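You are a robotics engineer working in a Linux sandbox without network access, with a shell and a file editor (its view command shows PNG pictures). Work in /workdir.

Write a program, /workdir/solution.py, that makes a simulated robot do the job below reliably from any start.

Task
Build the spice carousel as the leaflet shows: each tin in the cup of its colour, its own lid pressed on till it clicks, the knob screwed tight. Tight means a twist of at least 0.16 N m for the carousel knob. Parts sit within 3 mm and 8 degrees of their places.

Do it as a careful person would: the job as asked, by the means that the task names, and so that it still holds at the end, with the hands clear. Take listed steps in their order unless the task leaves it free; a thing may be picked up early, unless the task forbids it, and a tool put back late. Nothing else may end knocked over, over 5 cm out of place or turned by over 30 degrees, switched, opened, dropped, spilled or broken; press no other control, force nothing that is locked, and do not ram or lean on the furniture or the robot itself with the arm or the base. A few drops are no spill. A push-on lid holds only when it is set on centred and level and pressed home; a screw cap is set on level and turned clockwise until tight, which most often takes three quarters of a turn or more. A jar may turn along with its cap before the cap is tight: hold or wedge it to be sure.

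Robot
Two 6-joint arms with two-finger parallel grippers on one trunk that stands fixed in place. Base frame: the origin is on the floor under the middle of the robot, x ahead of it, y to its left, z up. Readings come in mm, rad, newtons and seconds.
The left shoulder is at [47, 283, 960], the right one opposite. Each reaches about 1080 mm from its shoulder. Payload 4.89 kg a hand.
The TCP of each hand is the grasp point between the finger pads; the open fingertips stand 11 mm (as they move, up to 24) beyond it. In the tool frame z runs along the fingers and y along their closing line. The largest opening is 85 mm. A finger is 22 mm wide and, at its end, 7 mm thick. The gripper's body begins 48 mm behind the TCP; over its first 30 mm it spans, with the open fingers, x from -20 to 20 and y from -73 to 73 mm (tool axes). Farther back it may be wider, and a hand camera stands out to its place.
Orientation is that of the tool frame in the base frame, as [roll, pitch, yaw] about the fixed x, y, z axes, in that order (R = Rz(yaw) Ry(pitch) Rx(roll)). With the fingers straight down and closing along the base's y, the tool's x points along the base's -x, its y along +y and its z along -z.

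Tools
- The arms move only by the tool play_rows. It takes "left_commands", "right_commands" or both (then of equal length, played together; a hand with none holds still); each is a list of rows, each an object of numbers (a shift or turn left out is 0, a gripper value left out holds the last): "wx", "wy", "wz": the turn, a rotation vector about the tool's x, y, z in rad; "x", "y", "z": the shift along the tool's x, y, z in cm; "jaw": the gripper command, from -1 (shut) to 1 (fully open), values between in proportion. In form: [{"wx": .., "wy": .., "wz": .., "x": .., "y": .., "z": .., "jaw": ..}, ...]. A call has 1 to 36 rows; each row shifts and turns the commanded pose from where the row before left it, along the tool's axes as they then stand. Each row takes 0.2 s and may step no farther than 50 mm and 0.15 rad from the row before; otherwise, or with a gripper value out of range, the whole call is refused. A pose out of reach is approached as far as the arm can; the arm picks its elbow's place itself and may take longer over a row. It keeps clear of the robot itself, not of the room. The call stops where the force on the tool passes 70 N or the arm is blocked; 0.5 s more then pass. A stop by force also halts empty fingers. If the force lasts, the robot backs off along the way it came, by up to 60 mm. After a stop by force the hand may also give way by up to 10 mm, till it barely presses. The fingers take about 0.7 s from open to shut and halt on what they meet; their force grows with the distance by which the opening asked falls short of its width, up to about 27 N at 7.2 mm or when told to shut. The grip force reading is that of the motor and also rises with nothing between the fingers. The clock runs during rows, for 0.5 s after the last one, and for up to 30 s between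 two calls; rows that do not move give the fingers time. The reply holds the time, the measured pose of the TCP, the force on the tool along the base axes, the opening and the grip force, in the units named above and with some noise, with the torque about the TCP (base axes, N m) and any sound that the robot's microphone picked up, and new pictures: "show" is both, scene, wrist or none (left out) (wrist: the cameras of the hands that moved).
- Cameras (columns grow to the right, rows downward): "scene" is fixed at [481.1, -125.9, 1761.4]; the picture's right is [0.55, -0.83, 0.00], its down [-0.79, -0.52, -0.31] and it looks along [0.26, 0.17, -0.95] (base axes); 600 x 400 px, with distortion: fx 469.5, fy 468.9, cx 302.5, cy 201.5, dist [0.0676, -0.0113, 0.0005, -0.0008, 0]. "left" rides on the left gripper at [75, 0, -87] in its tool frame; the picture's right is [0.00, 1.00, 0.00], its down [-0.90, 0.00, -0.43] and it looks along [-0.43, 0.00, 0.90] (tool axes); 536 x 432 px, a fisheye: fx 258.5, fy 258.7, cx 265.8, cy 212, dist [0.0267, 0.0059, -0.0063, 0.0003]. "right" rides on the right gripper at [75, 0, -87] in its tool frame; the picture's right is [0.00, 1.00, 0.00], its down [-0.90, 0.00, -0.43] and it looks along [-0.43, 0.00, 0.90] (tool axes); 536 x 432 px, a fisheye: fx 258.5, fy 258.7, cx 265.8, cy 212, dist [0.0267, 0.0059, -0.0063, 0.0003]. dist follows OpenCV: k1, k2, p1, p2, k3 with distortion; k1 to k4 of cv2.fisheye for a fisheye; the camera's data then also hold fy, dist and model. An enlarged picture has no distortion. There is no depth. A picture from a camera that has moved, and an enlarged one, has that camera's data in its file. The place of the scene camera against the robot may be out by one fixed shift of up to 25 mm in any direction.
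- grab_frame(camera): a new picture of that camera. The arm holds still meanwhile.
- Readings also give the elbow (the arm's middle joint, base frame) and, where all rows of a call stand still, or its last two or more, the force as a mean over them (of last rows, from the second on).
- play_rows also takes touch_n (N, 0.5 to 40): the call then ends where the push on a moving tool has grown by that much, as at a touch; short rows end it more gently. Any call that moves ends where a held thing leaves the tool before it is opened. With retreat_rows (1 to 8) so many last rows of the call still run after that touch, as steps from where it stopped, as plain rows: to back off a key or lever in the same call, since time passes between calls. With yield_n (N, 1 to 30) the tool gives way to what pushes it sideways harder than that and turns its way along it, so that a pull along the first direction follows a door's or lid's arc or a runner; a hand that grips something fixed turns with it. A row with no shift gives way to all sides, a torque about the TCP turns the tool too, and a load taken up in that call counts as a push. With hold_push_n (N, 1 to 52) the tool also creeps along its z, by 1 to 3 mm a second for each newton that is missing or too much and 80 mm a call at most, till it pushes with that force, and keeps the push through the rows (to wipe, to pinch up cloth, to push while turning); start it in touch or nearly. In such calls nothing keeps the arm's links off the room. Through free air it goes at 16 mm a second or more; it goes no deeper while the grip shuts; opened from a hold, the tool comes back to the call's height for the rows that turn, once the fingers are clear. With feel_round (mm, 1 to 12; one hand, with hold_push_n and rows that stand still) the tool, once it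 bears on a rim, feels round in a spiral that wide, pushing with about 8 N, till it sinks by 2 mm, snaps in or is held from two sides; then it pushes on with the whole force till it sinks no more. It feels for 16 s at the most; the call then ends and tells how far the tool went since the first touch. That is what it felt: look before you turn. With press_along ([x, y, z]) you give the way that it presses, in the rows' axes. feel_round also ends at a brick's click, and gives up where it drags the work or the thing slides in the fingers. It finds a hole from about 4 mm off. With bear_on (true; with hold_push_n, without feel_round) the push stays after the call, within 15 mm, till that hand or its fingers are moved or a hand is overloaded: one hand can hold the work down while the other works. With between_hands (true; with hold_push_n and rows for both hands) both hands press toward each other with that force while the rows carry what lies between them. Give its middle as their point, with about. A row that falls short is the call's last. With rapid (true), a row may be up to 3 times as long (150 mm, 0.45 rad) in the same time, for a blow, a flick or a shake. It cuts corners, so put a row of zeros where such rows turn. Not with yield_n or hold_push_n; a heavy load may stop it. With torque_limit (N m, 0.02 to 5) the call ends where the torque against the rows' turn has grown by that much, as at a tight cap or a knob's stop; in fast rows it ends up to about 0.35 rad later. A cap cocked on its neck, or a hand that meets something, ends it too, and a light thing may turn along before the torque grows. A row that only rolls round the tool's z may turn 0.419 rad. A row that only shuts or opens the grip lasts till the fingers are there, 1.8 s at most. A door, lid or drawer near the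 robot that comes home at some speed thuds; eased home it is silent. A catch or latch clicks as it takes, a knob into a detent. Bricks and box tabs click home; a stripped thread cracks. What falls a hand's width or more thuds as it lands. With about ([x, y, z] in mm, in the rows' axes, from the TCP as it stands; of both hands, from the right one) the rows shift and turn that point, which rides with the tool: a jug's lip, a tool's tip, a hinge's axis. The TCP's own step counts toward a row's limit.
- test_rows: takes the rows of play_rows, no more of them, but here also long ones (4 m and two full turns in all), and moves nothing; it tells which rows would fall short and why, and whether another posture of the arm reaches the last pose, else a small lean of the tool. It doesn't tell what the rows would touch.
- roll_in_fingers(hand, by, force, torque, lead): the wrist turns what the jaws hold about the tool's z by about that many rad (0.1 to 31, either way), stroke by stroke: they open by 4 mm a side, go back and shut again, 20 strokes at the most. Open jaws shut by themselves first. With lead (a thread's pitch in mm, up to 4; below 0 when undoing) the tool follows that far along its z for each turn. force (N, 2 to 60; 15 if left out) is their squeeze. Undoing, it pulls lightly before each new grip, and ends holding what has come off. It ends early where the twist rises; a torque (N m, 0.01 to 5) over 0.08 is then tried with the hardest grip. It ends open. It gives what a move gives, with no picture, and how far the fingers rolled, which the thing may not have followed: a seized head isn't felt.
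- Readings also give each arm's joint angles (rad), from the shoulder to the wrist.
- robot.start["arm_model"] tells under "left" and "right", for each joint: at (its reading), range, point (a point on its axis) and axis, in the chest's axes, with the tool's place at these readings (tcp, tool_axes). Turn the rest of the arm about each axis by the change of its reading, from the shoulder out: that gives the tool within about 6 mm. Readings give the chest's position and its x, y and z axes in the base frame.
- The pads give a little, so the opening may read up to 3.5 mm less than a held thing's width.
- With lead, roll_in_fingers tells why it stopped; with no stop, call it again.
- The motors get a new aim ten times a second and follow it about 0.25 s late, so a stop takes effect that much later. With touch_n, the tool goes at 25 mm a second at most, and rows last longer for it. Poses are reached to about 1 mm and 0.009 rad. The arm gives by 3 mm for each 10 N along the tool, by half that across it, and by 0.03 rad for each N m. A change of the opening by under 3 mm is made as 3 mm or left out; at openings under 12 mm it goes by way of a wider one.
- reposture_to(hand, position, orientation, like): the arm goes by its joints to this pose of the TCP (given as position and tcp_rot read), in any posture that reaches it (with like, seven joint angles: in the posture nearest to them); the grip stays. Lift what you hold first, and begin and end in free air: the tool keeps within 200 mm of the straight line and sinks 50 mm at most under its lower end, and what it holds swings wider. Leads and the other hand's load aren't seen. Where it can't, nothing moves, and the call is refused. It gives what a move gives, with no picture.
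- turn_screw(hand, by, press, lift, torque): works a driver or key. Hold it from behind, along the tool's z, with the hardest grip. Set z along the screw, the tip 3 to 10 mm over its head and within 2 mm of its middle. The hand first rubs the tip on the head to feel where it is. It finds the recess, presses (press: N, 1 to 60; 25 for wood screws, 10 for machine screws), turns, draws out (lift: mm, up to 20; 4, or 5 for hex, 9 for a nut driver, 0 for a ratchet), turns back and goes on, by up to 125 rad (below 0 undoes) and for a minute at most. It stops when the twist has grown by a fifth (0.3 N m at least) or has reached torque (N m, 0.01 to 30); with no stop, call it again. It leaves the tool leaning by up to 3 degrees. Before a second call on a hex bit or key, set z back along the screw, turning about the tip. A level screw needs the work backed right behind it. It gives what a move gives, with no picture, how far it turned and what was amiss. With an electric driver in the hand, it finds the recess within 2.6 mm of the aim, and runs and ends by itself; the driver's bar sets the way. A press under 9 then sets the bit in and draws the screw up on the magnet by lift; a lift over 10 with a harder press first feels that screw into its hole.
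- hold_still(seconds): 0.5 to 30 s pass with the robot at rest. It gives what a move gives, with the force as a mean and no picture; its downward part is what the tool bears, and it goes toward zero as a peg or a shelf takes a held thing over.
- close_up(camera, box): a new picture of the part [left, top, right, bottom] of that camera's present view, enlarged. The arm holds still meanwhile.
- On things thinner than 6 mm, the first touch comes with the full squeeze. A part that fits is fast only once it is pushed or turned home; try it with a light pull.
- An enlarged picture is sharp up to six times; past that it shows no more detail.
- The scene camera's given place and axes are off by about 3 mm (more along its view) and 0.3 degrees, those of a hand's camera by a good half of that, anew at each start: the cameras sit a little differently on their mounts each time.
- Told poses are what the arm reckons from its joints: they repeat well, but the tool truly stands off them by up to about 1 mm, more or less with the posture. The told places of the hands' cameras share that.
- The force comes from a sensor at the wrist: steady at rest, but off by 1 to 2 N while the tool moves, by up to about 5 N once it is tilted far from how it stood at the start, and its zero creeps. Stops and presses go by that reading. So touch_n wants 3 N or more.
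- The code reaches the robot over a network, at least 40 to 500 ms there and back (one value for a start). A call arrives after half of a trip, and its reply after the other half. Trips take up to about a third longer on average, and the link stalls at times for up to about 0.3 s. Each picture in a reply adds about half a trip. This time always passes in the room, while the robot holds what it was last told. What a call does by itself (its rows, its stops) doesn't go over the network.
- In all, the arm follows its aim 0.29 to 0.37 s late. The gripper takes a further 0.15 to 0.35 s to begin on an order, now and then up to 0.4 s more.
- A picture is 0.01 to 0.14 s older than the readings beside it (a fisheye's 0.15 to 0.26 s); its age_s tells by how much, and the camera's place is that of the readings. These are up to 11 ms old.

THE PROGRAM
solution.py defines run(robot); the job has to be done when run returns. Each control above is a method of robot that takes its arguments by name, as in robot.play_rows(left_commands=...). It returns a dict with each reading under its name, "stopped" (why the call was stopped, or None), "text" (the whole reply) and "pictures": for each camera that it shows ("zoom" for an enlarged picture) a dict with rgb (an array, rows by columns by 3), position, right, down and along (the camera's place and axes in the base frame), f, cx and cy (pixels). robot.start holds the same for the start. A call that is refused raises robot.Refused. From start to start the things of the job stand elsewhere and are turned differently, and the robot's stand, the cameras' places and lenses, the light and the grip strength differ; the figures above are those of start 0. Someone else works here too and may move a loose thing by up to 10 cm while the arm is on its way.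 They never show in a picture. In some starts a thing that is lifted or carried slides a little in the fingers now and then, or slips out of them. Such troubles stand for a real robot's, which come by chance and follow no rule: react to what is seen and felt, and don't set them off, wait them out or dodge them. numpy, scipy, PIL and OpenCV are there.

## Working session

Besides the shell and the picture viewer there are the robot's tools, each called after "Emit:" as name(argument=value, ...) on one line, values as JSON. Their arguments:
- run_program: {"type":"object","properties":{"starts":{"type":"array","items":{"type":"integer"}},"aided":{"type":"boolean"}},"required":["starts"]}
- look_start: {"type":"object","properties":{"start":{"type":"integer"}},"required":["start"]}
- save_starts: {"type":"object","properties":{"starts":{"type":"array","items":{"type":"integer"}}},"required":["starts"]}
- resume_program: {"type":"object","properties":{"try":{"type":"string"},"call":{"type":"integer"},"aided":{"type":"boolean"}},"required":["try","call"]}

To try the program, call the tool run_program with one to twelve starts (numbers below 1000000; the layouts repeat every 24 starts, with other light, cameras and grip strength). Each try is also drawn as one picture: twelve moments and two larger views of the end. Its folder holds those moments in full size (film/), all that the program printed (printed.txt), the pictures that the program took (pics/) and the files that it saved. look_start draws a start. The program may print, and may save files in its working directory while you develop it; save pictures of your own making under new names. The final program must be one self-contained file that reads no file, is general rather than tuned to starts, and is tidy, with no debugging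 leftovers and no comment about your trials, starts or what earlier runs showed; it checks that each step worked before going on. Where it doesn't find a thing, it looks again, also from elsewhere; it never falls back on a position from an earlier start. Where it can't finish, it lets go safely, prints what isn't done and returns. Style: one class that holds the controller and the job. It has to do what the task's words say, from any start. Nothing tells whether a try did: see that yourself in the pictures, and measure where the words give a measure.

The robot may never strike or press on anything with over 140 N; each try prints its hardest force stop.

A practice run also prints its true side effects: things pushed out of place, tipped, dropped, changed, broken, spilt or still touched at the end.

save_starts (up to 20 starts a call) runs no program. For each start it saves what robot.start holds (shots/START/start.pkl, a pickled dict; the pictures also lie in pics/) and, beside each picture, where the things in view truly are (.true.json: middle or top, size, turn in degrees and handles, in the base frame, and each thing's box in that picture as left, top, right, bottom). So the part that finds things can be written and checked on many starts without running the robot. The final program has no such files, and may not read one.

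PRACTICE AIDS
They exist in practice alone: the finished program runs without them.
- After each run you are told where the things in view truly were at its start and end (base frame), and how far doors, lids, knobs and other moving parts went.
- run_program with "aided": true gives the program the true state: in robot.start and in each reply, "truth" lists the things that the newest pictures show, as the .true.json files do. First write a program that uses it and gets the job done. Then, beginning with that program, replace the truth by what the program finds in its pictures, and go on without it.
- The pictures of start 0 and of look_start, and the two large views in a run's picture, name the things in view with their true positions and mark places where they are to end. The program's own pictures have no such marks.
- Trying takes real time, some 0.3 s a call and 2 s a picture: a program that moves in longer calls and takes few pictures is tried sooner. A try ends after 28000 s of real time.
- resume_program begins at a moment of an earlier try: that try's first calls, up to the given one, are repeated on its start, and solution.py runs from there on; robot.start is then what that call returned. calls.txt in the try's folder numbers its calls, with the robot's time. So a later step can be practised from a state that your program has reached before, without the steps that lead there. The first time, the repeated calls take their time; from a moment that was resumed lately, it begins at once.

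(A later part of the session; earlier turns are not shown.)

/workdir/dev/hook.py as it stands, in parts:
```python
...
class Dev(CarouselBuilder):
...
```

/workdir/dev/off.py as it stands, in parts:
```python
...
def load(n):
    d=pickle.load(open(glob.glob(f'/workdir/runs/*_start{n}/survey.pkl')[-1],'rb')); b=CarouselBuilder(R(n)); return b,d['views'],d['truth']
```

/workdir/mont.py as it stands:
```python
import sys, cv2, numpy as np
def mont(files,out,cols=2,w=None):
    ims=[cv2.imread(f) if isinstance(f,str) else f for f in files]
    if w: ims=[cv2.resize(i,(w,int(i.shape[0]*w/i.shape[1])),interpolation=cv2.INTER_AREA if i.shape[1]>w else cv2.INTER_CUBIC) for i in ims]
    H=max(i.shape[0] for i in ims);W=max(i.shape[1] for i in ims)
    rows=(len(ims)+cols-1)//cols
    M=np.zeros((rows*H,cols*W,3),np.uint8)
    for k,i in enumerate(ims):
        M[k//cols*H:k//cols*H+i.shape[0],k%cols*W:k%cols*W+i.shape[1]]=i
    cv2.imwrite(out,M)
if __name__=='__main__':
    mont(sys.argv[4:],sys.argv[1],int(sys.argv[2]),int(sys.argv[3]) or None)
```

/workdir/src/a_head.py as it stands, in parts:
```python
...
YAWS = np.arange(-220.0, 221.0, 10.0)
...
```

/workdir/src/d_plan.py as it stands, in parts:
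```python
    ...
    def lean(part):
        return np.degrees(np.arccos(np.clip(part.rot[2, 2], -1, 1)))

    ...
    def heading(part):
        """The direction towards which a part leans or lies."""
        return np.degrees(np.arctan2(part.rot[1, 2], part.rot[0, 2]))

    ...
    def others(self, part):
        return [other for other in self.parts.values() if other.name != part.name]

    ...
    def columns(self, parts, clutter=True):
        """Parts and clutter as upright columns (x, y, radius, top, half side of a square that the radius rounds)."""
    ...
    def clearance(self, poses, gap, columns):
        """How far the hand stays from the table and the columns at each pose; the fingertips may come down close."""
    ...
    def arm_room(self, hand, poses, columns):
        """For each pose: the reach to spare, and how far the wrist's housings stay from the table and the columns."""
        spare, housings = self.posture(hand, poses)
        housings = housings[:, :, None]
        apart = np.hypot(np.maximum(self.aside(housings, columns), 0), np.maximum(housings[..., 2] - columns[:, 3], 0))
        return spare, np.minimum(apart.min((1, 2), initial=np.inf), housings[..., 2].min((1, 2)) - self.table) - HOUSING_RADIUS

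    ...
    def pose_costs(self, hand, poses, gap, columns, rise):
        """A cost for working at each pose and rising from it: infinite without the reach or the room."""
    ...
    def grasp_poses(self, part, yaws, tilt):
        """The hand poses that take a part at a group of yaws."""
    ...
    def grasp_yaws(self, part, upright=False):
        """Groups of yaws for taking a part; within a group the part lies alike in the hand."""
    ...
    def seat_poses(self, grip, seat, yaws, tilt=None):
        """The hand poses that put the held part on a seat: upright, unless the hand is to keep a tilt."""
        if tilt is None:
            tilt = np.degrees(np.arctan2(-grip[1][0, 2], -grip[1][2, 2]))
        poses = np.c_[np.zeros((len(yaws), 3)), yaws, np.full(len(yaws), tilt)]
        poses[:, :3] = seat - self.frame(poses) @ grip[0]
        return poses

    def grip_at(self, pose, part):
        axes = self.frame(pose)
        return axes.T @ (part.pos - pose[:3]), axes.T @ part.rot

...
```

```bash
cd /workdir; for s in 76 77 78 81; do echo "=== $s"; grep -E 'DROP|MISHAP|fallen|survey' runs/023_start$s/log.txt | cut -c1-220; done
```

```text
=== 76
  survey 26 table=739.6 cpu=20 missing=[] spice deck:1.03/1/0v0 red lid:1.02/1/0v0 herb deck:1.01/2/0v0 orange lid:0.97/1/0v0 green lid:0.97/1/0v0 orange tin:0.96/1/0v0 spacer:0.94/1/0v0 yellow tin:0.94/1/0v0 washer:0.93
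>> DROP
!! MISHAP RuntimeError: the washer slipped out of the fingers
  fallen 124 washer sc=0.75 cpu=17 places=8/8 mid=[804.  32. 761.] lean=0 true=[804.0, 32.0, 762.0] tilt=0
  survey 124 table=739.6 cpu=33 missing=[] washer:0.75/1/0v0
>> DROP
!! MISHAP RuntimeError: the herb deck slipped out of the fingers
  fallen 156 herb deck sc=1.00 cpu=5 places=1/4 mid=[ 896. -218.  755.] lean=0 true=[895.0, -218.0, 755.0] tilt=0
  survey 156 table=739.6 cpu=18 missing=[] herb deck:1.00/1/0v0
>> DROP
!! MISHAP RuntimeError: the green lid slipped out of the fingers
  fallen 268 green lid sc=0.89 cpu=4 places=1/8 mid=[662.  21. 746.] lean=0 true=[661.0, 23.0, 746.0] tilt=0
  survey 268 table=739.6 cpu=13 missing=[] green lid:0.89/2/0v0
>> DROP
!! MISHAP RuntimeError: the spacer slipped out of the fingers
  fallen 333 spacer sc=0.78 cpu=6 places=4/4 mid=[806.  32. 821.] lean=0 true=[804.0, 32.0, 822.0] tilt=0
  survey 333 table=739.6 cpu=23 missing=[] spacer:0.78/2/0v0
>> DROP
!! MISHAP RuntimeError: the spice deck slipped out of the fingers
  fallen 363 spice deck sc=1.04 cpu=5 places=1/4 mid=[899. 185. 755.] lean=0 true=[899.0, 185.0, 755.0] tilt=0
  survey 363 table=739.6 cpu=14 missing=[] spice deck:1.04/1/0v0
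>> DROP
!! MISHAP RuntimeError: the orange tin slipped out of the fingers
  fallen 445 orange tin sc=0.97 cpu=9 places=2/7 mid=[829.  67. 875.] lean=0 true=[828.0, 67.0, 876.0] tilt=2
  survey 445 table=739.6 cpu=25 missing=[] orange tin:0.97/1/0v2
>> DROP
!! MISHAP RuntimeError: the yellow tin slipped out of the fingers
  fallen 481 yellow tin sc=0.99 cpu=4 places=1/8 mid=[753. -87. 765.] lean=0 true=[751.0, -87.0, 766.0] tilt=0
  survey 481 table=739.6 cpu=14 missing=[] yellow tin:0.99/2/0v0
>> DROP
!! MISHAP RuntimeError: the red lid slipped out of the fingers
  fallen 569 red lid sc=0.51 cpu=20 places=7/7 mid=[823.  -6. 889.] lean=171 true=[802.0, -44.0, 764.0] tilt=103
  survey 569 table=739.6 cpu=30 missing=['red lid'] 
  fallen 625 red lid sc=0.59 cpu=16 places=7/7 mid=[823.  -7. 890.] lean=169 true=[802.0, -44.0, 764.0] tilt=103
  survey 625 table=739.6 cpu=18 missing=['red lid'] 
!! MISHAP RuntimeError: the red lid is nowhere to be seen
  fallen 687 red lid sc=0.53 cpu=18 places=7/7 mid=[823.  -6. 889.] lean=171 true=[802.0, -44.0, 764.0] tilt=103
  survey 687 table=739.6 cpu=25 missing=['red lid'] 
  fallen 744 red lid sc=0.56 cpu=18 places=7/7 mid=[821.  -6. 892.] lean=169 true=[802.0, -44.0, 764.0] tilt=103
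  survey 744 table=739.6 cpu=19 missing=['red lid'] 
!! MISHAP RuntimeError: the red lid is nowhere to be seen
  fallen 808 red lid sc=0.91 cpu=20 places=7/7 mid=[803. -44. 761.] lean=78 true=[802.0, -44.0, 764.0] tilt=103
  survey 808 table=739.6 cpu=28 missing=[] red lid:0.91/3/78v103
!! MISHAP RuntimeError: there is no way to take the red lid
=== 77
  survey 26 table=739.7 cpu=17 missing=[] red lid:1.02/2/0v0 green lid:1.02/4/0v0 orange lid:1.02/1/0v0 spice deck:0.98/2/0v0 herb deck:0.97/2/0v0 orange tin:0.96/0/0v0 yellow tin:0.95/1/0v0 washer:0.94/0/0v0 purple tin:
>> DROP
!! MISHAP RuntimeError: the washer slipped out of the fingers
  fallen 97 washer sc=0.95 cpu=3 places=1/8 mid=[792. 135. 744.] lean=0 true=[791.0, 135.0, 744.0] tilt=0
  survey 97 table=739.7 cpu=19 missing=[] washer:0.95/1/0v0
>> DROP
!! MISHAP RuntimeError: the herb deck slipped out of the fingers
  fallen 150 herb deck sc=0.97 cpu=7 places=1/3 mid=[ 809. -123.  805.] lean=0 true=[808.0, -124.0, 807.0] tilt=0
  fallen 165 yellow tin sc=0.61 cpu=14 places=6/6 mid=[943. 223. 756.] lean=147 true=[859.0, -155.0, 766.0] tilt=0
  survey 165 table=739.7 cpu=44 missing=['yellow tin'] herb deck:0.97/2/0v0
  fallen 191 yellow tin sc=0.84 cpu=6 places=2/6 mid=[947. 221. 732.] lean=7 true=[859.0, -155.0, 766.0] tilt=0
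  survey 191 table=739.7 cpu=15 missing=[] yellow tin:0.84/388/7v0
>> DROP
!! MISHAP RuntimeError: the purple tin slipped out of the fingers
  fallen 257 yellow tin sc=0.89 cpu=4 places=1/7 mid=[ 861. -150.  766.] lean=0 true=[860.0, -150.0, 766.0] tilt=0
  fallen 288 purple tin sc=0.76 cpu=20 places=7/7 mid=[675. -74. 760.] lean=91 true=[675.0, -74.0, 761.0] tilt=91
  survey 288 table=739.7 cpu=48 missing=[] yellow tin:0.89/1/0v0 purple tin:0.76/1/91v91
!! MISHAP RuntimeError: the purple tin is not where it was seen
  fallen 331 purple tin sc=0.99 cpu=4 places=1/8 mid=[755. 190. 766.] lean=0 true=[754.0, 190.0, 766.0] tilt=0
  survey 331 table=739.7 cpu=17 missing=[] purple tin:0.99/1/0v0
>> DROP
!! MISHAP RuntimeError: the green tin slipped out of the fingers
  fallen 409 green tin sc=0.74 cpu=21 places=7/7 mid=[788.  63. 802.] lean=124 true=[789.0, 62.0, 804.0] tilt=55
  survey 409 table=739.7 cpu=40 missing=[] green tin:0.74/2/124v55
!! MISHAP RuntimeError: there is no way to take the green tin
  fallen 455 green tin sc=0.82 cpu=26 places=7/7 mid=[789.  62. 803.] lean=55 true=[789.0, 62.0, 804.0] tilt=55
  survey 455 table=739.7 cpu=46 missing=[] green tin:0.82/1/55v55
!! MISHAP RuntimeError: there is no way to take the green tin
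  fallen 508 green tin sc=0.79 cpu=23 places=7/7 mid=[788.  62. 804.] lean=55 true=[789.0, 62.0, 804.0] tilt=55
  survey 508 table=739.7 cpu=50 missing=[] 
!! MISHAP RuntimeError: there is no way to take the green tin
=== 78
  survey 26 table=739.3 cpu=17 missing=[] red lid:1.04/2/0v0 green lid:1.02/1/0v0 orange lid:1.01/1/0v0 green tin:1.00/1/0v0 herb deck:0.99/2/0v0 spice deck:0.99/2/0v0 orange tin:0.98/1/0v0 yellow tin:0.97/1/0v0 washer:0
>> DROP
!! MISHAP RuntimeError: the foot slipped out of the fingers
  fallen 61 foot sc=1.04 cpu=6 places=1/4 mid=[793. -38. 815.] lean=0 true=[793.0, -38.0, 816.0] tilt=0
  survey 61 table=739.3 cpu=18 missing=[] foot:1.04/1/0v0
>> DROP
!! MISHAP RuntimeError: the washer slipped out of the fingers
  fallen 132 washer sc=0.80 cpu=17 places=8/8 mid=[794. -37. 764.] lean=0 true=[793.0, -37.0, 762.0] tilt=0
  survey 132 table=739.3 cpu=33 missing=[] washer:0.80/2/0v0
>> DROP
!! MISHAP RuntimeError: the herb deck slipped out of the fingers
  fallen 167 herb deck sc=1.01 cpu=8 places=2/3 mid=[ 885. -136.  780.] lean=23 true=[885.0, -136.0, 780.0] tilt=23
  survey 167 table=739.3 cpu=20 missing=[] herb deck:1.01/0/23v23
>> DROP
!! MISHAP RuntimeError: the purple tin slipped out of the fingers
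  fallen 238 purple tin sc=0.90 cpu=5 places=1/7 mid=[800.  12. 800.] lean=63 true=[800.0, 12.0, 802.0] tilt=64
  survey 238 table=739.3 cpu=26 missing=[] purple tin:0.90/2/63v64
!! MISHAP RuntimeError: the purple tin slipped out of the fingers
  fallen 271 green tin sc=0.98 cpu=4 places=1/7 mid=[898. 190. 763.] lean=0 true=[899.0, 190.0, 764.0] tilt=0
  fallen 275 purple tin sc=0.95 cpu=2 places=1/7 mid=[902. 141. 765.] lean=0 true=[902.0, 141.0, 766.0] tilt=0
  survey 275 table=739.3 cpu=31 missing=[] purple tin:0.95/1/0v0
!! MISHAP RuntimeError: the fingers met something on their way down to the teal tin
  fallen 346 teal tin sc=1.00 cpu=3 places=1/8 mid=[ 863. -185.  765.] lean=0 true=[863.0, -185.0, 766.0] tilt=0
  survey 346 table=739.3 cpu=13 missing=[] teal tin:1.00/1/0v0
>> DROP
!! MISHAP RuntimeError: the teal tin slipped out of the fingers
  fallen 390 teal tin sc=0.91 cpu=9 places=3/7 mid=[ 839. -250.  762.] lean=87 true=[839.0, -251.0, 763.0] tilt=87
  survey 390 table=739.3 cpu=27 missing=[] teal tin:0.91/1/87v87
!! MISHAP RuntimeError: there is no way to take the teal tin
  survey 424 table=739.3 cpu=17 missing=[] 
!! MISHAP RuntimeError: there is no way to take the teal tin
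=== 81
  survey 26 table=739.7 cpu=15 missing=[] spice deck:1.04/1/0v0 herb deck:1.01/0/0v0 yellow tin:0.98/0/0v0 green lid:0.97/0/0v0 washer:0.96/0/0v0 teal tin:0.94/1/0v0 green tin:0.94/0/0v0 orange tin:0.94/1/0v0 red tin:0.9
>> DROP
!! MISHAP RuntimeError: the washer slipped out of the fingers
  fallen 76 washer sc=0.98 cpu=3 places=1/8 mid=[698.  39. 744.] lean=0 true=[698.0, 39.0, 744.0] tilt=0
  survey 76 table=739.7 cpu=16 missing=[] washer:0.98/1/0v0
>> DROP
!! MISHAP RuntimeError: the herb deck slipped out of the fingers
  fallen 129 herb deck sc=1.04 cpu=6 places=1/4 mid=[ 850. -104.  755.] lean=0 true=[849.0, -104.0, 755.0] tilt=0
  survey 129 table=739.7 cpu=19 missing=[] herb deck:1.04/1/0v0
>> DROP
!! MISHAP RuntimeError: the purple tin slipped out of the fingers
  fallen 233 purple tin sc=0.70 cpu=30 places=8/8 mid=[769.  89. 757.] lean=16 true=[681.0, -184.0, 763.0] tilt=87
  survey 233 table=739.7 cpu=48 missing=[] purple tin:0.70/287/16v87
!! MISHAP RuntimeError: the fingers met something on their way down to the purple tin
  fallen 317 purple tin sc=0.70 cpu=29 places=8/8 mid=[768.  89. 757.] lean=18 true=[681.0, -184.0, 763.0] tilt=87
  survey 317 table=739.7 cpu=49 missing=[] 
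!! MISHAP RuntimeError: the fingers missed the purple tin
  fallen 403 purple tin sc=0.77 cpu=30 places=8/8 mid=[767.  88. 754.] lean=17 true=[681.0, -184.0, 763.0] tilt=87
  survey 403 table=739.7 cpu=44 missing=[] 
!! MISHAP RuntimeError: there is no way to take the purple tin
```

```bash
cd /workdir; ls runs/023_start81 | grep -v '^f[0-9]' | head -50; grep -n -A12 'survey 390' runs/023_start78/log.txt | cut -c1-200 | head -80
```

```text
calls.txt
ck_end.pkl
ck_foot.pkl
ck_herb_deck.pkl
ck_mishap103.pkl
ck_mishap155.pkl
ck_mishap238.pkl
ck_mishap324.pkl
ck_mishap403.pkl
ck_mishap49.pkl
ck_purple_tin.pkl
ck_washer.pkl
fallen129.jpg
fallen129.pkl
fallen233.jpg
fallen233.pkl
fallen317.jpg
fallen317.pkl
fallen403.jpg
fallen403.pkl
fallen76.jpg
fallen76.pkl
film
film.png
log.txt
pics
printed.txt
solution.py
survey129.pkl
survey233.pkl
survey26.pkl
survey317.pkl
survey403.pkl
survey76.pkl
358:  survey 390 table=739.3 cpu=27 missing=[] teal tin:0.91/1/87v87
359-== ck teal_tin call 390
360-  plan teal tin None 0.0
361-  plan teal tin None 0.0
362-  plan teal tin None 0.0
363-  plan teal tin None 0.0
364-  plan teal tin None 0.0
365-  plan teal tin None 0.0
366-  plan teal tin None 0.0
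367-  plan teal tin None 0.0
368-  plan teal tin ('right', [840, -251, 770, -19, -8], [918, -173, 770, -90, -8], 3.1) 0.2
369-  #391 1072.9 play r n=1  p=[842.1, -286.1, 885.1] F=[1.0, -0.9, 0.1] T=[0.12, 0.15, 0.05] gap=76.0  | 
370-  #392 1078.3 play r n=21  p=[839.9, -249.5, 825.0] F=[0.6, -0.1, -0.1] T=[0.02, 0.09, -0.01] gap=76.0  | 
```

View /workdir/runs/023_start81/fallen233.jpg

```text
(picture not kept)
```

```bash
cd /workdir; cat dev/off.py; cat dev/t4.py; sed -n 390,470p runs/023_start78/log.txt | cut -c1-220
```

```text
import sys,pickle,time,numpy as np,cv2
sys.path[:0]=['/workdir','/workdir/dev']
import glob
src=''.join(open(f).read() for f in sorted(glob.glob('/workdir/src/[a-f]_*.py')))+open('/workdir/dev/hook.py').read()
exec(compile(src,'sol','exec'),globals())
from mont import mont
class R:
    Refused=Exception
    def __init__(s,n): s.start=pickle.load(open(f'/workdir/shots/{n%24}/start.pkl','rb'))
def load(n):
    d=pickle.load(open(glob.glob(f'/workdir/runs/*_start{n}/survey.pkl')[-1],'rb')); b=CarouselBuilder(R(n)); return b,d['views'],d['truth']
from off import *
class L:
    Refused=Exception; n=0
    def log(s,*a): print(*a)
import os; os.chdir('/tmp')
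b=Dev.load(L(),'/workdir/runs/021_start48/ck_mishap254.pkl')
d=pickle.load(open('/workdir/runs/021_start48/survey275.pkl','rb')); V=d['views']; b.robot.truth=d['truth']
for v in V: v.patches={}
Dev.travel=lambda s,h,p: print('travel',p.round()); Dev.snap=lambda s,h,p,r: next(it); import itertools; it=itertools.cycle(b.nearest_views(V,b.kit['foot'].pos))
b.find_carousel(V)
F={n:p for n,p in b.parts.items() if p.seated}
b.recognise(V,F)
  plan teal tin None 0.0
  plan teal tin None 0.0
  plan teal tin None 0.0
!! MISHAP RuntimeError: there is no way to take the teal tin
== ck mishap405 call 405
  #406 1107.5 play r n=1  p=[919.0, -172.8, 827.2] F=[1.0, -0.6, -0.3] T=[0.1, 0.16, 0.02] gap=68.0  | 
  #407 1109.5 play r n=1  p=[919.0, -172.8, 827.2] F=[0.8, -0.7, -0.4] T=[0.11, 0.14, 0.01] gap=85.3  | 
  #408 1113.7 play r n=15  p=[700.5, -99.8, 1070.2] F=[0.4, -1.2, 0.5] T=[0.18, 0.06, 0.0] gap=85.3  | 
  #410 1117.0 play r n=7  p=[800.8, -225.2, 1070.3] F=[-0.2, -1.1, -0.7] T=[0.12, -0.04, 0.05] gap=85.3  | 
  #412 1120.3 play r n=7  p=[699.8, -350.1, 1070.9] F=[0.3, -0.8, -0.9] T=[0.11, 0.06, 0.01] gap=85.3  | 
  #414 1124.3 play r n=11  p=[470.0, -399.4, 1078.3] F=[0.2, -0.7, -0.4] T=[0.11, 0.06, 0.01] gap=85.3  | 
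  #415 1129.5 play l n=20  p=[801.2, 26.0, 1069.8] F=[-0.2, -0.8, 0.3] T=[0.1, -0.03, 0.0] gap=85.3  | 
  #417 1132.8 play l n=7  p=[701.1, 149.6, 1070.2] F=[-0.1, -0.6, 0.9] T=[0.08, -0.02, -0.03] gap=85.3  | 
  #419 1136.0 play l n=7  p=[800.2, 275.3, 1069.7] F=[-0.1, -0.6, 0.5] T=[0.09, -0.03, -0.02] gap=85.3  | 
  #421 1139.3 play l n=7  p=[699.2, 399.6, 1069.9] F=[0.4, -0.2, 1.3] T=[0.03, 0.03, -0.02] gap=85.3  | 
  #423 1142.5 play l n=7  p=[799.5, 525.3, 1069.6] F=[-0.1, -0.7, 0.6] T=[0.1, -0.03, 0.01] gap=85.3  | 
  survey 424 table=739.3 cpu=17 missing=[] 
== ck teal_tin call 424
  plan teal tin None 0.0
  plan teal tin None 0.0
  plan teal tin None 0.0
  plan teal tin None 0.0
  plan teal tin None 0.0
  plan teal tin None 0.0
  plan teal tin None 0.0
  plan teal tin None 0.0
  plan teal tin ('right', [901, -172, 772, 0, 0], [899, -172, 772, 0, 0], 1.1) 0.1
  #425 1163.1 play r n=1  p=[470.0, -399.3, 1078.3] F=[0.5, -1.1, -0.4] T=[0.15, 0.09, 0.01] gap=71.3  | 
  #426 1167.2 play l n=15  p=[469.6, 399.2, 1001.1] F=[0.3, -0.9, 0.8] T=[0.1, 0.03, 0.01] gap=85.3  | 
  #427 1172.4 play r n=20  p=[899.5, -171.6, 824.9] F=[0.6, -1.6, -0.7] T=[0.21, 0.1, 0.02] gap=71.3  | 
  fit 428 teal tin d=[ 1.5 -0.1  0.4] rot=[-0.   0.  -0.4] sc=0.92 n=192 mid=[ 921.5 -172.   762.4] true=[920.0, -172.0, 763.0] tilt=87
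  #429 1174.9 play r n=2  p=[901.5, -171.7, 824.7] F=[0.1, -1.1, -0.1] T=[0.15, 0.03, 0.01] gap=71.3  | 
  #430 1178.4 play r n=12 {'touch_n': 7.0} p=[902.1, -171.4, 772.6] F=[0.1, -1.0, -0.1] T=[0.12, 0.04, 0.02] gap=71.3  | 
  #431 1180.9 play r n=1  p=[902.1, -171.9, 772.6] F=[0.4, -0.2, 0.1] T=[0.02, 0.06, 0.02] gap=46.4  | 
  #432 1183.9 play r n=9  p=[902.1, -171.8, 842.2] F=[0.2, -0.8, -1.2] T=[0.11, 0.06, -0.01] gap=46.4  | 
  #433 1185.4 play r n=2  p=[899.0, -172.2, 842.1] F=[0.2, -0.3, -0.4] T=[0.05, 0.07, 0.02] gap=46.4  | 
  fit 434 teal tin (held) d=[-0.2  0.2  0.6] rot=[-0.   0.2  0. ] sc=0.83 n=89 mid=[ 918.3 -172.   832.3] true=[917.0, -172.0, 832.0] tilt=87
  fit 434 teal tin (held) d=[-0.5 -0.1  0.7] rot=[0.  0.9 0. ] sc=1.01 n=88 mid=[ 918.  -172.3  832.7] true=[917.0, -172.0, 832.0] tilt=87
  #435 1188.0 play r n=2  p=[898.9, -172.2, 842.3] F=[0.5, -0.2, -0.7] T=[0.03, 0.09, 0.01] gap=46.4  | 
  #436 1192.1 play r n=15 {'touch_n': 7.0} p=[898.9, -172.1, 775.9] F=[0.2, -0.9, -0.9] T=[0.11, 0.06, 0.02] gap=46.4  | 
  #437 1194.3 play r n=6 {'touch_n': 5.0} p=[899.0, -171.9, 772.7] F=[0.2, -0.8, 0.6] T=[0.09, 0.02, 0.02] gap=46.4 stopped in row 6 (right hand): TOUCH | 
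  #438 1196.1 play r n=1  p=[898.9, -171.9, 772.7] F=[0.0, -0.8, 0.0] T=[0.1, 0.0, 0.02] gap=62.6  | 
  #439 1198.0 play r n=4  p=[899.1, -171.9, 827.4] F=[0.6, -1.3, -1.2] T=[0.17, 0.09, 0.0] gap=62.6  | 
  fit 440 teal tin d=[-0.4  0.4  0.1] rot=[ 0.  -0.   0.7] sc=1.00 n=193 mid=[ 917.6 -172.   763.4] true=[917.0, -172.0, 763.0] tilt=87
  plan teal tin None 0.0
  plan teal tin None 0.0
  plan teal tin None 0.0
  plan teal tin None 0.0
  plan teal tin None 0.0
  plan teal tin None 0.0
  plan teal tin None 0.0
  plan teal tin None 0.0
!! MISHAP RuntimeError: there is no way to take the teal tin
== ck mishap440 call 440
  #441 1200.4 play r n=1  p=[899.0, -171.9, 827.3] F=[0.1, -1.4, -1.0] T=[0.18, 0.03, -0.01] gap=62.6  | 
  #442 1205.5 play r n=20  p=[469.6, -399.3, 1078.5] F=[0.2, 0.1, -0.7] T=[-0.01, 0.05, 0.01] gap=62.6  | 
== ck end call 442
```

```bash
cd /workdir; cat > dev/t5.py <<'EOF'
from off import *
class L:
    Refused=Exception; n=0
    def log(s,*a): print(*a)
import os; os.chdir('/tmp')
b=Dev.load(L(),'/workdir/runs/023_start78/ck_mishap440.pkl')
p=b.kit['teal tin']; print(p.pos,b.lean(p),b.heading(p))
for n,q in b.parts.items(): print(n,q.pos.round(),q.seated)
print(b.clutter.round())
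rest=b.columns(b.others(p))
h=b.hands['right']
for tilt in (0,24,30,35,40,45,-30,-40,-45):
    for g in b.grasp_yaws(p,True):
        G=b.grasp_poses(p,g,tilt); S=b.seat_poses(b.grip_at(G[0],p),p.pos,YAWS)
        sp,ap=b.arm_room(h,G,rest)
        print(tilt,g.round(),'seat tilt',S[0,4].round(),'spare',sp.round(),'apart',ap.round(),'clear',b.clearance(G,71,rest).round(),'seatcost',b.pose_costs(h,S,63,rest,80).min().round(1))
EOF
OMP_NUM_THREADS=1 python3 dev/t5.py
```

```text
[ 943.37507578 -171.67146274  761.65587235] 86.41656256294405 -179.29228089609748
red lid [781. 339. 739.] False
green lid [785.  63. 739.] False
orange lid [799. 209. 739.] False
green tin [759. -64. 772.] True
herb deck [793. -38. 766.] True
spice deck [1023.  260.  739.] False
orange tin [860. 273. 739.] False
yellow tin [ 802. -165.  739.] False
washer [793. -38. 757.] True
purple tin [789.   3. 772.] True
teal tin [ 943. -172.  762.] False
red tin [739. 127. 739.] False
spacer [ 781. -287.  739.] False
foot [793. -38. 739.] True
knob [ 719. -270.  750.] False
[[1020.  461.   41.  837.    0.]
 [1011.  569.   30.  814.    0.]
 [ 981.  671.   27.  808.    0.]
 [1137. -172.   24.  802.    0.]
 [1137. -124.   24.  802.    0.]
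 [1137.  -76.   24.  802.    0.]
 [1137.  -28.   24.  802.    0.]
 [1137.   20.   24.  802.    0.]
 [1137.   68.   24.  802.    0.]
 [1137.  116.   24.  802.    0.]
 [1137.  161.   21.  796.    0.]
 [1140.  203.   21.  796.    0.]
 [ 903.  473.   21.  796.    0.]
 [ 909.  542.   21.  796.    0.]
 [ 912.  581.   19.  793.    0.]
 [1026.  680.   18.  790.    0.]
 [ 807.  494.   17.  789.    0.]
 [1140.  512.   17.  789.    0.]
 [ 942.  683.   16.  786.    0.]
 [ 900.  509.   15.  784.    0.]
 [1137.  545.   15.  784.    0.]
 [1047.  593.   15.  784.    0.]
 [ 900.  440.   13.  779.    0.]
 [ 807.  569.   13.  779.    0.]
 [ 810.  635.   13.  779.    0.]
 [ 894. -274.   11.  776.    0.]
 [1029.  386.   11.  776.    0.]
 [1026.  605.   11.  776.    0.]
 [1050.  569.   10.  773.    0.]
 [1137.  569.   10.  773.    0.]
 [1134.  587.   10.  773.    0.]
 [1131.  605.    9.  772.    0.]
 [ 921.  605.    8.  771.    0.]
 [1152. -199.    8.  771.    0.]
 [1044.  554.    8.  771.    0.]
 [1047.  692.    8.  771.    0.]
 [1152.  227.    8.  770.    0.]
 [1005.  692.    7.  768.    0.]
 [ 918.  518.    7.  768.    0.]
 [ 933.  194.    7.  767.    0.]
 [1095.  221.    7.  767.    0.]
 [1041.  398.    7.  767.    0.]
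 [ 951.  659.    7.  767.    0.]
 [1011.  659.    7.  767.    0.]
 [1122. -148.    6.  767.    0.]
 [1152. -148.    6.  767.    0.]
 [1122. -100.    6.  767.    0.]
 [1152. -100.    6.  767.    0.]
 [1122.  -52.    6.  767.    0.]
 [1152.  -52.    6.  767.    0.]
 [1152.   -4.    6.  767.    0.]
 [1122.   44.    6.  767.    0.]
 [1152.   44.    6.  767.    0.]
 [1122.   92.    6.  767.    0.]
 [1152.   92.    6.  767.    0.]
 [1152.  140.    6.  767.    0.]
 [ 915.  497.    6.  767.    0.]
 [1122.   -4.    6.  766.    0.]
 [1122.  140.    6.  766.    0.]
 [1122.  182.    6.  766.    0.]
 [1131.  227.    6.  766.    0.]
 [1053.  401.    6.  766.    0.]
 [ 915.  449.    6.  766.    0.]
 [ 888.  452.    6.  766.    0.]
 [ 999.  602.    6.  766.    0.]
 [1038.  614.    6.  766.    0.]
 [1128.  620.    6.  766.    0.]
 [ 840.  692.    6.  766.    0.]
 [ 909.  605.    6.  765.    0.]
 [ 918.  506.    5.  765.    0.]
 [1152.  182.    5.  765.    0.]
 [ 897.  563.    5.  765.    0.]
 [1059.  578.    5.  765.    0.]
 [1114. -746.    0.  917.  400.]]
0 [-539. -179.  181.] seat tilt 86.0 spare [-1000. -1000. -1000.] apart [38. 38. 38.] clear [23. 23. 23.] seatcost inf
0 [-359.    1.  361.] seat tilt -86.0 spare [-1000.    51. -1000.] apart [38. 38. 38.] clear [23. 23. 23.] seatcost inf
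24 [-539. -179.  181.] seat tilt 110.0 spare [-1000. -1000. -1000.] apart [58. 58. 58.] clear [25. 25. 25.] seatcost inf
24 [-359.    1.  361.] seat tilt -62.0 spare [-1000.   143. -1000.] apart [-17. -17. -17.] clear [22. 22. 22.] seatcost inf
30 [-539. -179.  181.] seat tilt 116.0 spare [-1000. -1000. -1000.] apart [56. 56. 56.] clear [25. 25. 25.] seatcost inf
30 [-359.    1.  361.] seat tilt -56.0 spare [-1000.   160. -1000.] apart [-30. -30. -30.] clear [10. 10. 10.] seatcost 2.6
35 [-539. -179.  181.] seat tilt 121.0 spare [-1000. -1000. -1000.] apart [52. 52. 52.] clear [25. 25. 25.] seatcost inf
35 [-359.    1.  361.] seat tilt -51.0 spare [-1000.   172. -1000.] apart [-29. -29. -29.] clear [3. 3. 3.] seatcost 2.2
40 [-539. -179.  181.] seat tilt 126.0 spare [-1000. -1000. -1000.] apart [47. 47. 47.] clear [25. 25. 25.] seatcost inf
40 [-359.    1.  361.] seat tilt -46.0 spare [-1000.   182. -1000.] apart [-21. -21. -21.] clear [-3. -3. -3.] seatcost 1.9
45 [-539. -179.  181.] seat tilt 131.0 spare [-1000. -1000. -1000.] apart [39. 39. 39.] clear [25. 25. 25.] seatcost inf
45 [-359.    1.  361.] seat tilt -41.0 spare [-1000.   189. -1000.] apart [-13. -13. -13.] clear [-4. -4. -4.] seatcost 1.6
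-30 [-539. -179.  181.] seat tilt 56.0 spare [-1000. -1000. -1000.] apart [-30. -30. -30.] clear [24. 24. 24.] seatcost 8.9
-30 [-359.    1.  361.] seat tilt -116.0 spare [-1000.   -85. -1000.] apart [56. 56. 56.] clear [25. 25. 25.] seatcost inf
-40 [-539. -179.  181.] seat tilt 46.0 spare [-1000. -1000. -1000.] apart [-21. -21. -21.] clear [9. 9. 9.] seatcost 0.2
-40 [-359.    1.  361.] seat tilt -126.0 spare [-1000.  -129. -1000.] apart [47. 47. 47.] clear [25. 25. 25.] seatcost inf
-45 [-539. -179.  181.] seat tilt 41.0 spare [-1000. -1000. -1000.] apart [-13. -13. -13.] clear [-0. -0. -0.] seatcost 0.2
-45 [-359.    1.  361.] seat tilt -131.0 spare [-1000.  -150. -1000.] apart [39. 39. 39.] clear [25. 25. 25.] seatcost inf
```

```bash
cd /workdir; python3 - <<'EOF'
import cv2,numpy as np
ims=[cv2.imread(f)[:360] for f in ['runs/023_start77/fallen455.jpg','runs/023_start76/fallen808.jpg','runs/023_start78/fallen238.jpg','runs/023_start74/fallen702.jpg']]
cv2.imwrite('/tmp/m.jpg',np.vstack(ims))
EOF
ls runs/023_start77/ck_mis* runs/023_start76/ck_mis*; grep -n -A45 'survey 238' runs/023_start78/log.txt | cut -c1-200
```

```text
runs/023_start76/ck_mishap133.pkl
runs/023_start76/ck_mishap241.pkl
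runs/023_start76/ck_mishap298.pkl
runs/023_start76/ck_mishap340.pkl
runs/023_start76/ck_mishap413.pkl
runs/023_start76/ck_mishap454.pkl
runs/023_start76/ck_mishap509.pkl
runs/023_start76/ck_mishap55.pkl
runs/023_start76/ck_mishap625.pkl
runs/023_start76/ck_mishap744.pkl
runs/023_start76/ck_mishap808.pkl
runs/023_start77/ck_mishap124.pkl
runs/023_start77/ck_mishap232.pkl
runs/023_start77/ck_mishap303.pkl
runs/023_start77/ck_mishap361.pkl
runs/023_start77/ck_mishap409.pkl
runs/023_start77/ck_mishap455.pkl
runs/023_start77/ck_mishap508.pkl
runs/023_start77/ck_mishap69.pkl
213:  survey 238 table=739.3 cpu=26 missing=[] purple tin:0.90/2/63v64
214-== ck purple_tin call 238
215-  plan purple tin ('left', [813, 24, 818, 42, -8], [880, 85, 789, 10, 55], 3.1) 0.1
216-  plan purple tin ('left', [813, 24, 818, 42, -8], [880, 85, 789, 10, 55], 3.1) 0.1
217-  plan purple tin ('left', [886, 88, 795, -50, 8], [790, 7, 828, -50, 8], 0.3) 0.1
218-  #239 664.3 play l n=1  p=[779.0, 2.1, 964.0] F=[0.9, -0.3, 0.3] T=[0.04, 0.12, -0.03] gap=71.3  | 
219-  #240 667.1 play l n=8  p=[813.3, 24.9, 864.9] F=[0.3, 0.6, 0.7] T=[-0.08, 0.01, -0.01] gap=71.3  | 
220-  fit 241 purple tin d=[ 0.5 -0.1  0.1] rot=[ 0.   0.  -0.5] sc=0.86 n=205 mid=[800.7  12.  800.4] true=[800.0, 12.0, 802.0] tilt=64
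221-  #242 669.6 play l n=2  p=[814.4, 24.1, 865.0] F=[0.7, 0.5, 0.4] T=[-0.1, 0.09, -0.03] gap=71.3  | 
222-  #243 673.0 play l n=11 {'touch_n': 7.0} p=[814.1, 23.8, 818.4] F=[0.2, 0.2, 0.8] T=[-0.05, 0.0, -0.02] gap=71.3  | 
223-  #244 675.4 play l n=1  p=[814.1, 23.8, 818.5] F=[0.2, 0.2, 0.8] T=[-0.05, 0.0, -0.02] gap=46.4  | 
224-  #245 678.5 play l n=15  p=[813.7, 23.8, 919.5] F=[0.3, 0.8, 0.4] T=[-0.14, 0.03, -0.04] gap=0.0 stopped in row 11 (left hand): the held thing left the tool | 
225-!! MISHAP RuntimeError: the purple tin slipped out of the fingers
226-== ck mishap245 call 245
227-  #246 680.6 play l n=5  p=[814.1, 23.7, 973.6] F=[0.8, 0.5, 0.5] T=[-0.07, 0.09, -0.03] gap=0.0  | 
228-  #247 685.7 play l n=20  p=[470.1, 399.8, 1001.5] F=[0.5, 0.1, 0.2] T=[0.0, 0.07, -0.02] gap=0.0  | 
229-  #248 689.9 play r n=16  p=[698.9, -98.1, 1069.8] F=[0.2, -0.6, 0.3] T=[0.08, 0.03, 0.02] gap=85.3  | 
230-  #250 693.2 play r n=7  p=[799.3, -223.7, 1069.7] F=[-0.7, -0.4, 0.5] T=[0.03, -0.08, 0.05] gap=85.3  | 
231-  #252 696.5 play r n=7  p=[699.6, -348.6, 1069.9] F=[0.0, -0.8, 0.7] T=[0.12, 0.03, 0.03] gap=85.3  | 
232-  #254 699.4 play l n=1  p=[470.2, 400.0, 1001.5] F=[0.9, 0.3, 0.5] T=[-0.04, 0.11, -0.05] gap=85.3  | 
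233-  #255 702.7 play r n=11  p=[469.6, -398.7, 1077.6] F=[0.1, -0.2, 0.2] T=[0.04, 0.02, 0.01] gap=85.3  | 
234-  #256 707.8 play l n=20  p=[800.3, 24.4, 1068.2] F=[0.4, 0.3, -0.7] T=[-0.04, 0.02, -0.04] gap=85.3  | 
235-  #258 711.1 play l n=7  p=[700.0, 150.1, 1068.9] F=[0.3, -0.5, 0.3] T=[0.07, 0.02, -0.02] gap=85.3  | 
236-  #260 714.4 play l n=7  p=[800.5, 274.8, 1069.8] F=[0.7, -0.2, -0.1] T=[0.04, 0.07, -0.02] gap=85.3  | 
237-  #262 717.7 play l n=7  p=[700.0, 399.7, 1070.2] F=[0.7, 0.0, 0.3] T=[-0.02, 0.09, -0.03] gap=85.3  | 
238-  #264 721.0 play l n=7  p=[800.1, 524.3, 1070.1] F=[0.8, 0.0, 0.0] T=[0.0, 0.08, -0.03] gap=85.3  | 
239-  #266 751.9 play l n=19  p=[902.2, 217.9, 904.0] F=[-0.3, 0.7, 0.2] T=[-0.11, -0.07, 0.0] gap=85.3  | 
240-  #268 756.2 play l n=12  p=[869.4, 205.7, 904.0] F=[0.7, 0.3, -0.5] T=[-0.05, 0.07, -0.07] gap=85.3  | 
241-  #270 760.5 play l n=12  p=[868.9, 170.7, 903.3] F=[0.8, 0.2, -0.3] T=[-0.02, 0.09, -0.05] gap=85.3  | 
242-  fallen 271 green tin sc=0.98 cpu=4 places=1/7 mid=[898. 190. 763.] lean=0 true=[899.0, 190.0, 764.0] tilt=0
243-  #272 769.0 play l n=12  p=[881.2, 164.0, 903.3] F=[0.0, 0.3, -1.0] T=[-0.06, -0.05, -0.03] gap=85.3  | 
244-  #274 773.4 play l n=12  p=[881.4, 128.6, 902.2] F=[0.4, 0.1, 0.1] T=[-0.01, 0.03, -0.05] gap=85.3  | 
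245-  fallen 275 purple tin sc=0.95 cpu=2 places=1/7 mid=[902. 141. 765.] lean=0 true=[902.0, 141.0, 766.0] tilt=0
246-  survey 275 table=739.3 cpu=31 missing=[] purple tin:0.95/1/0v0
247-== ck purple_tin call 275
248-  plan purple tin ('left', [901, 144, 795, -60, 8], [788, 6, 828, -60, 8], 0.5) 0.1
249-  plan purple tin ('left', [901, 144, 795, -60, 8], [788, 6, 828, -60, 8], 0.5) 0.1
250-  #276 778.2 play l n=1  p=[881.4, 128.5, 902.3] F=[0.6, 0.2, -0.1] T=[-0.01, 0.05, -0.04] gap=71.3  | 
251-  #277 782.7 play l n=16  p=[900.4, 143.9, 826.6] F=[0.5, 0.5, 0.1] T=[-0.08, 0.05, -0.06] gap=71.3  | 
252-  fit 278 purple tin d=[-0.8  0.3  0.4] rot=[0. 0. 0.] sc=1.04 n=153 mid=[901.4 141.8 765.6] true=[902.0, 141.0, 766.0] tilt=0
253-  #279 785.0 play l n=2  p=[900.4, 143.9, 826.8] F=[0.3, 0.6, 0.3] T=[-0.09, 0.03, -0.05] gap=71.3  | 
254-  #280 787.7 play l n=8 {'touch_n': 7.0} p=[899.6, 144.7, 794.8] F=[0.1, 0.4, 0.2] T=[-0.07, 0.01, -0.02] gap=71.3  | 
255-  #281 790.2 play l n=1  p=[899.7, 144.7, 794.9] F=[0.1, 0.5, 0.3] T=[-0.07, -0.01, -0.02] gap=46.4  | 
256-  #282 792.9 play l n=8  p=[899.9, 144.6, 864.7] F=[0.5, 0.4, -0.8] T=[-0.07, 0.04, -0.05] gap=46.4  | 
257-  #283 796.3 play l n=11  p=[739.9, -22.1, 965.5] F=[0.4, 0.5, -0.4] T=[-0.07, 0.06, -0.04] gap=46.4  | 
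258-  fit 284 herb deck d=[-0.5  1.7  0.5] rot=[ 0.   0.  -1.2] sc=1.04 n=795 mid=[793.3 -37.  781.8] true=[794.0, -38.0, 782.0] tilt=0
```

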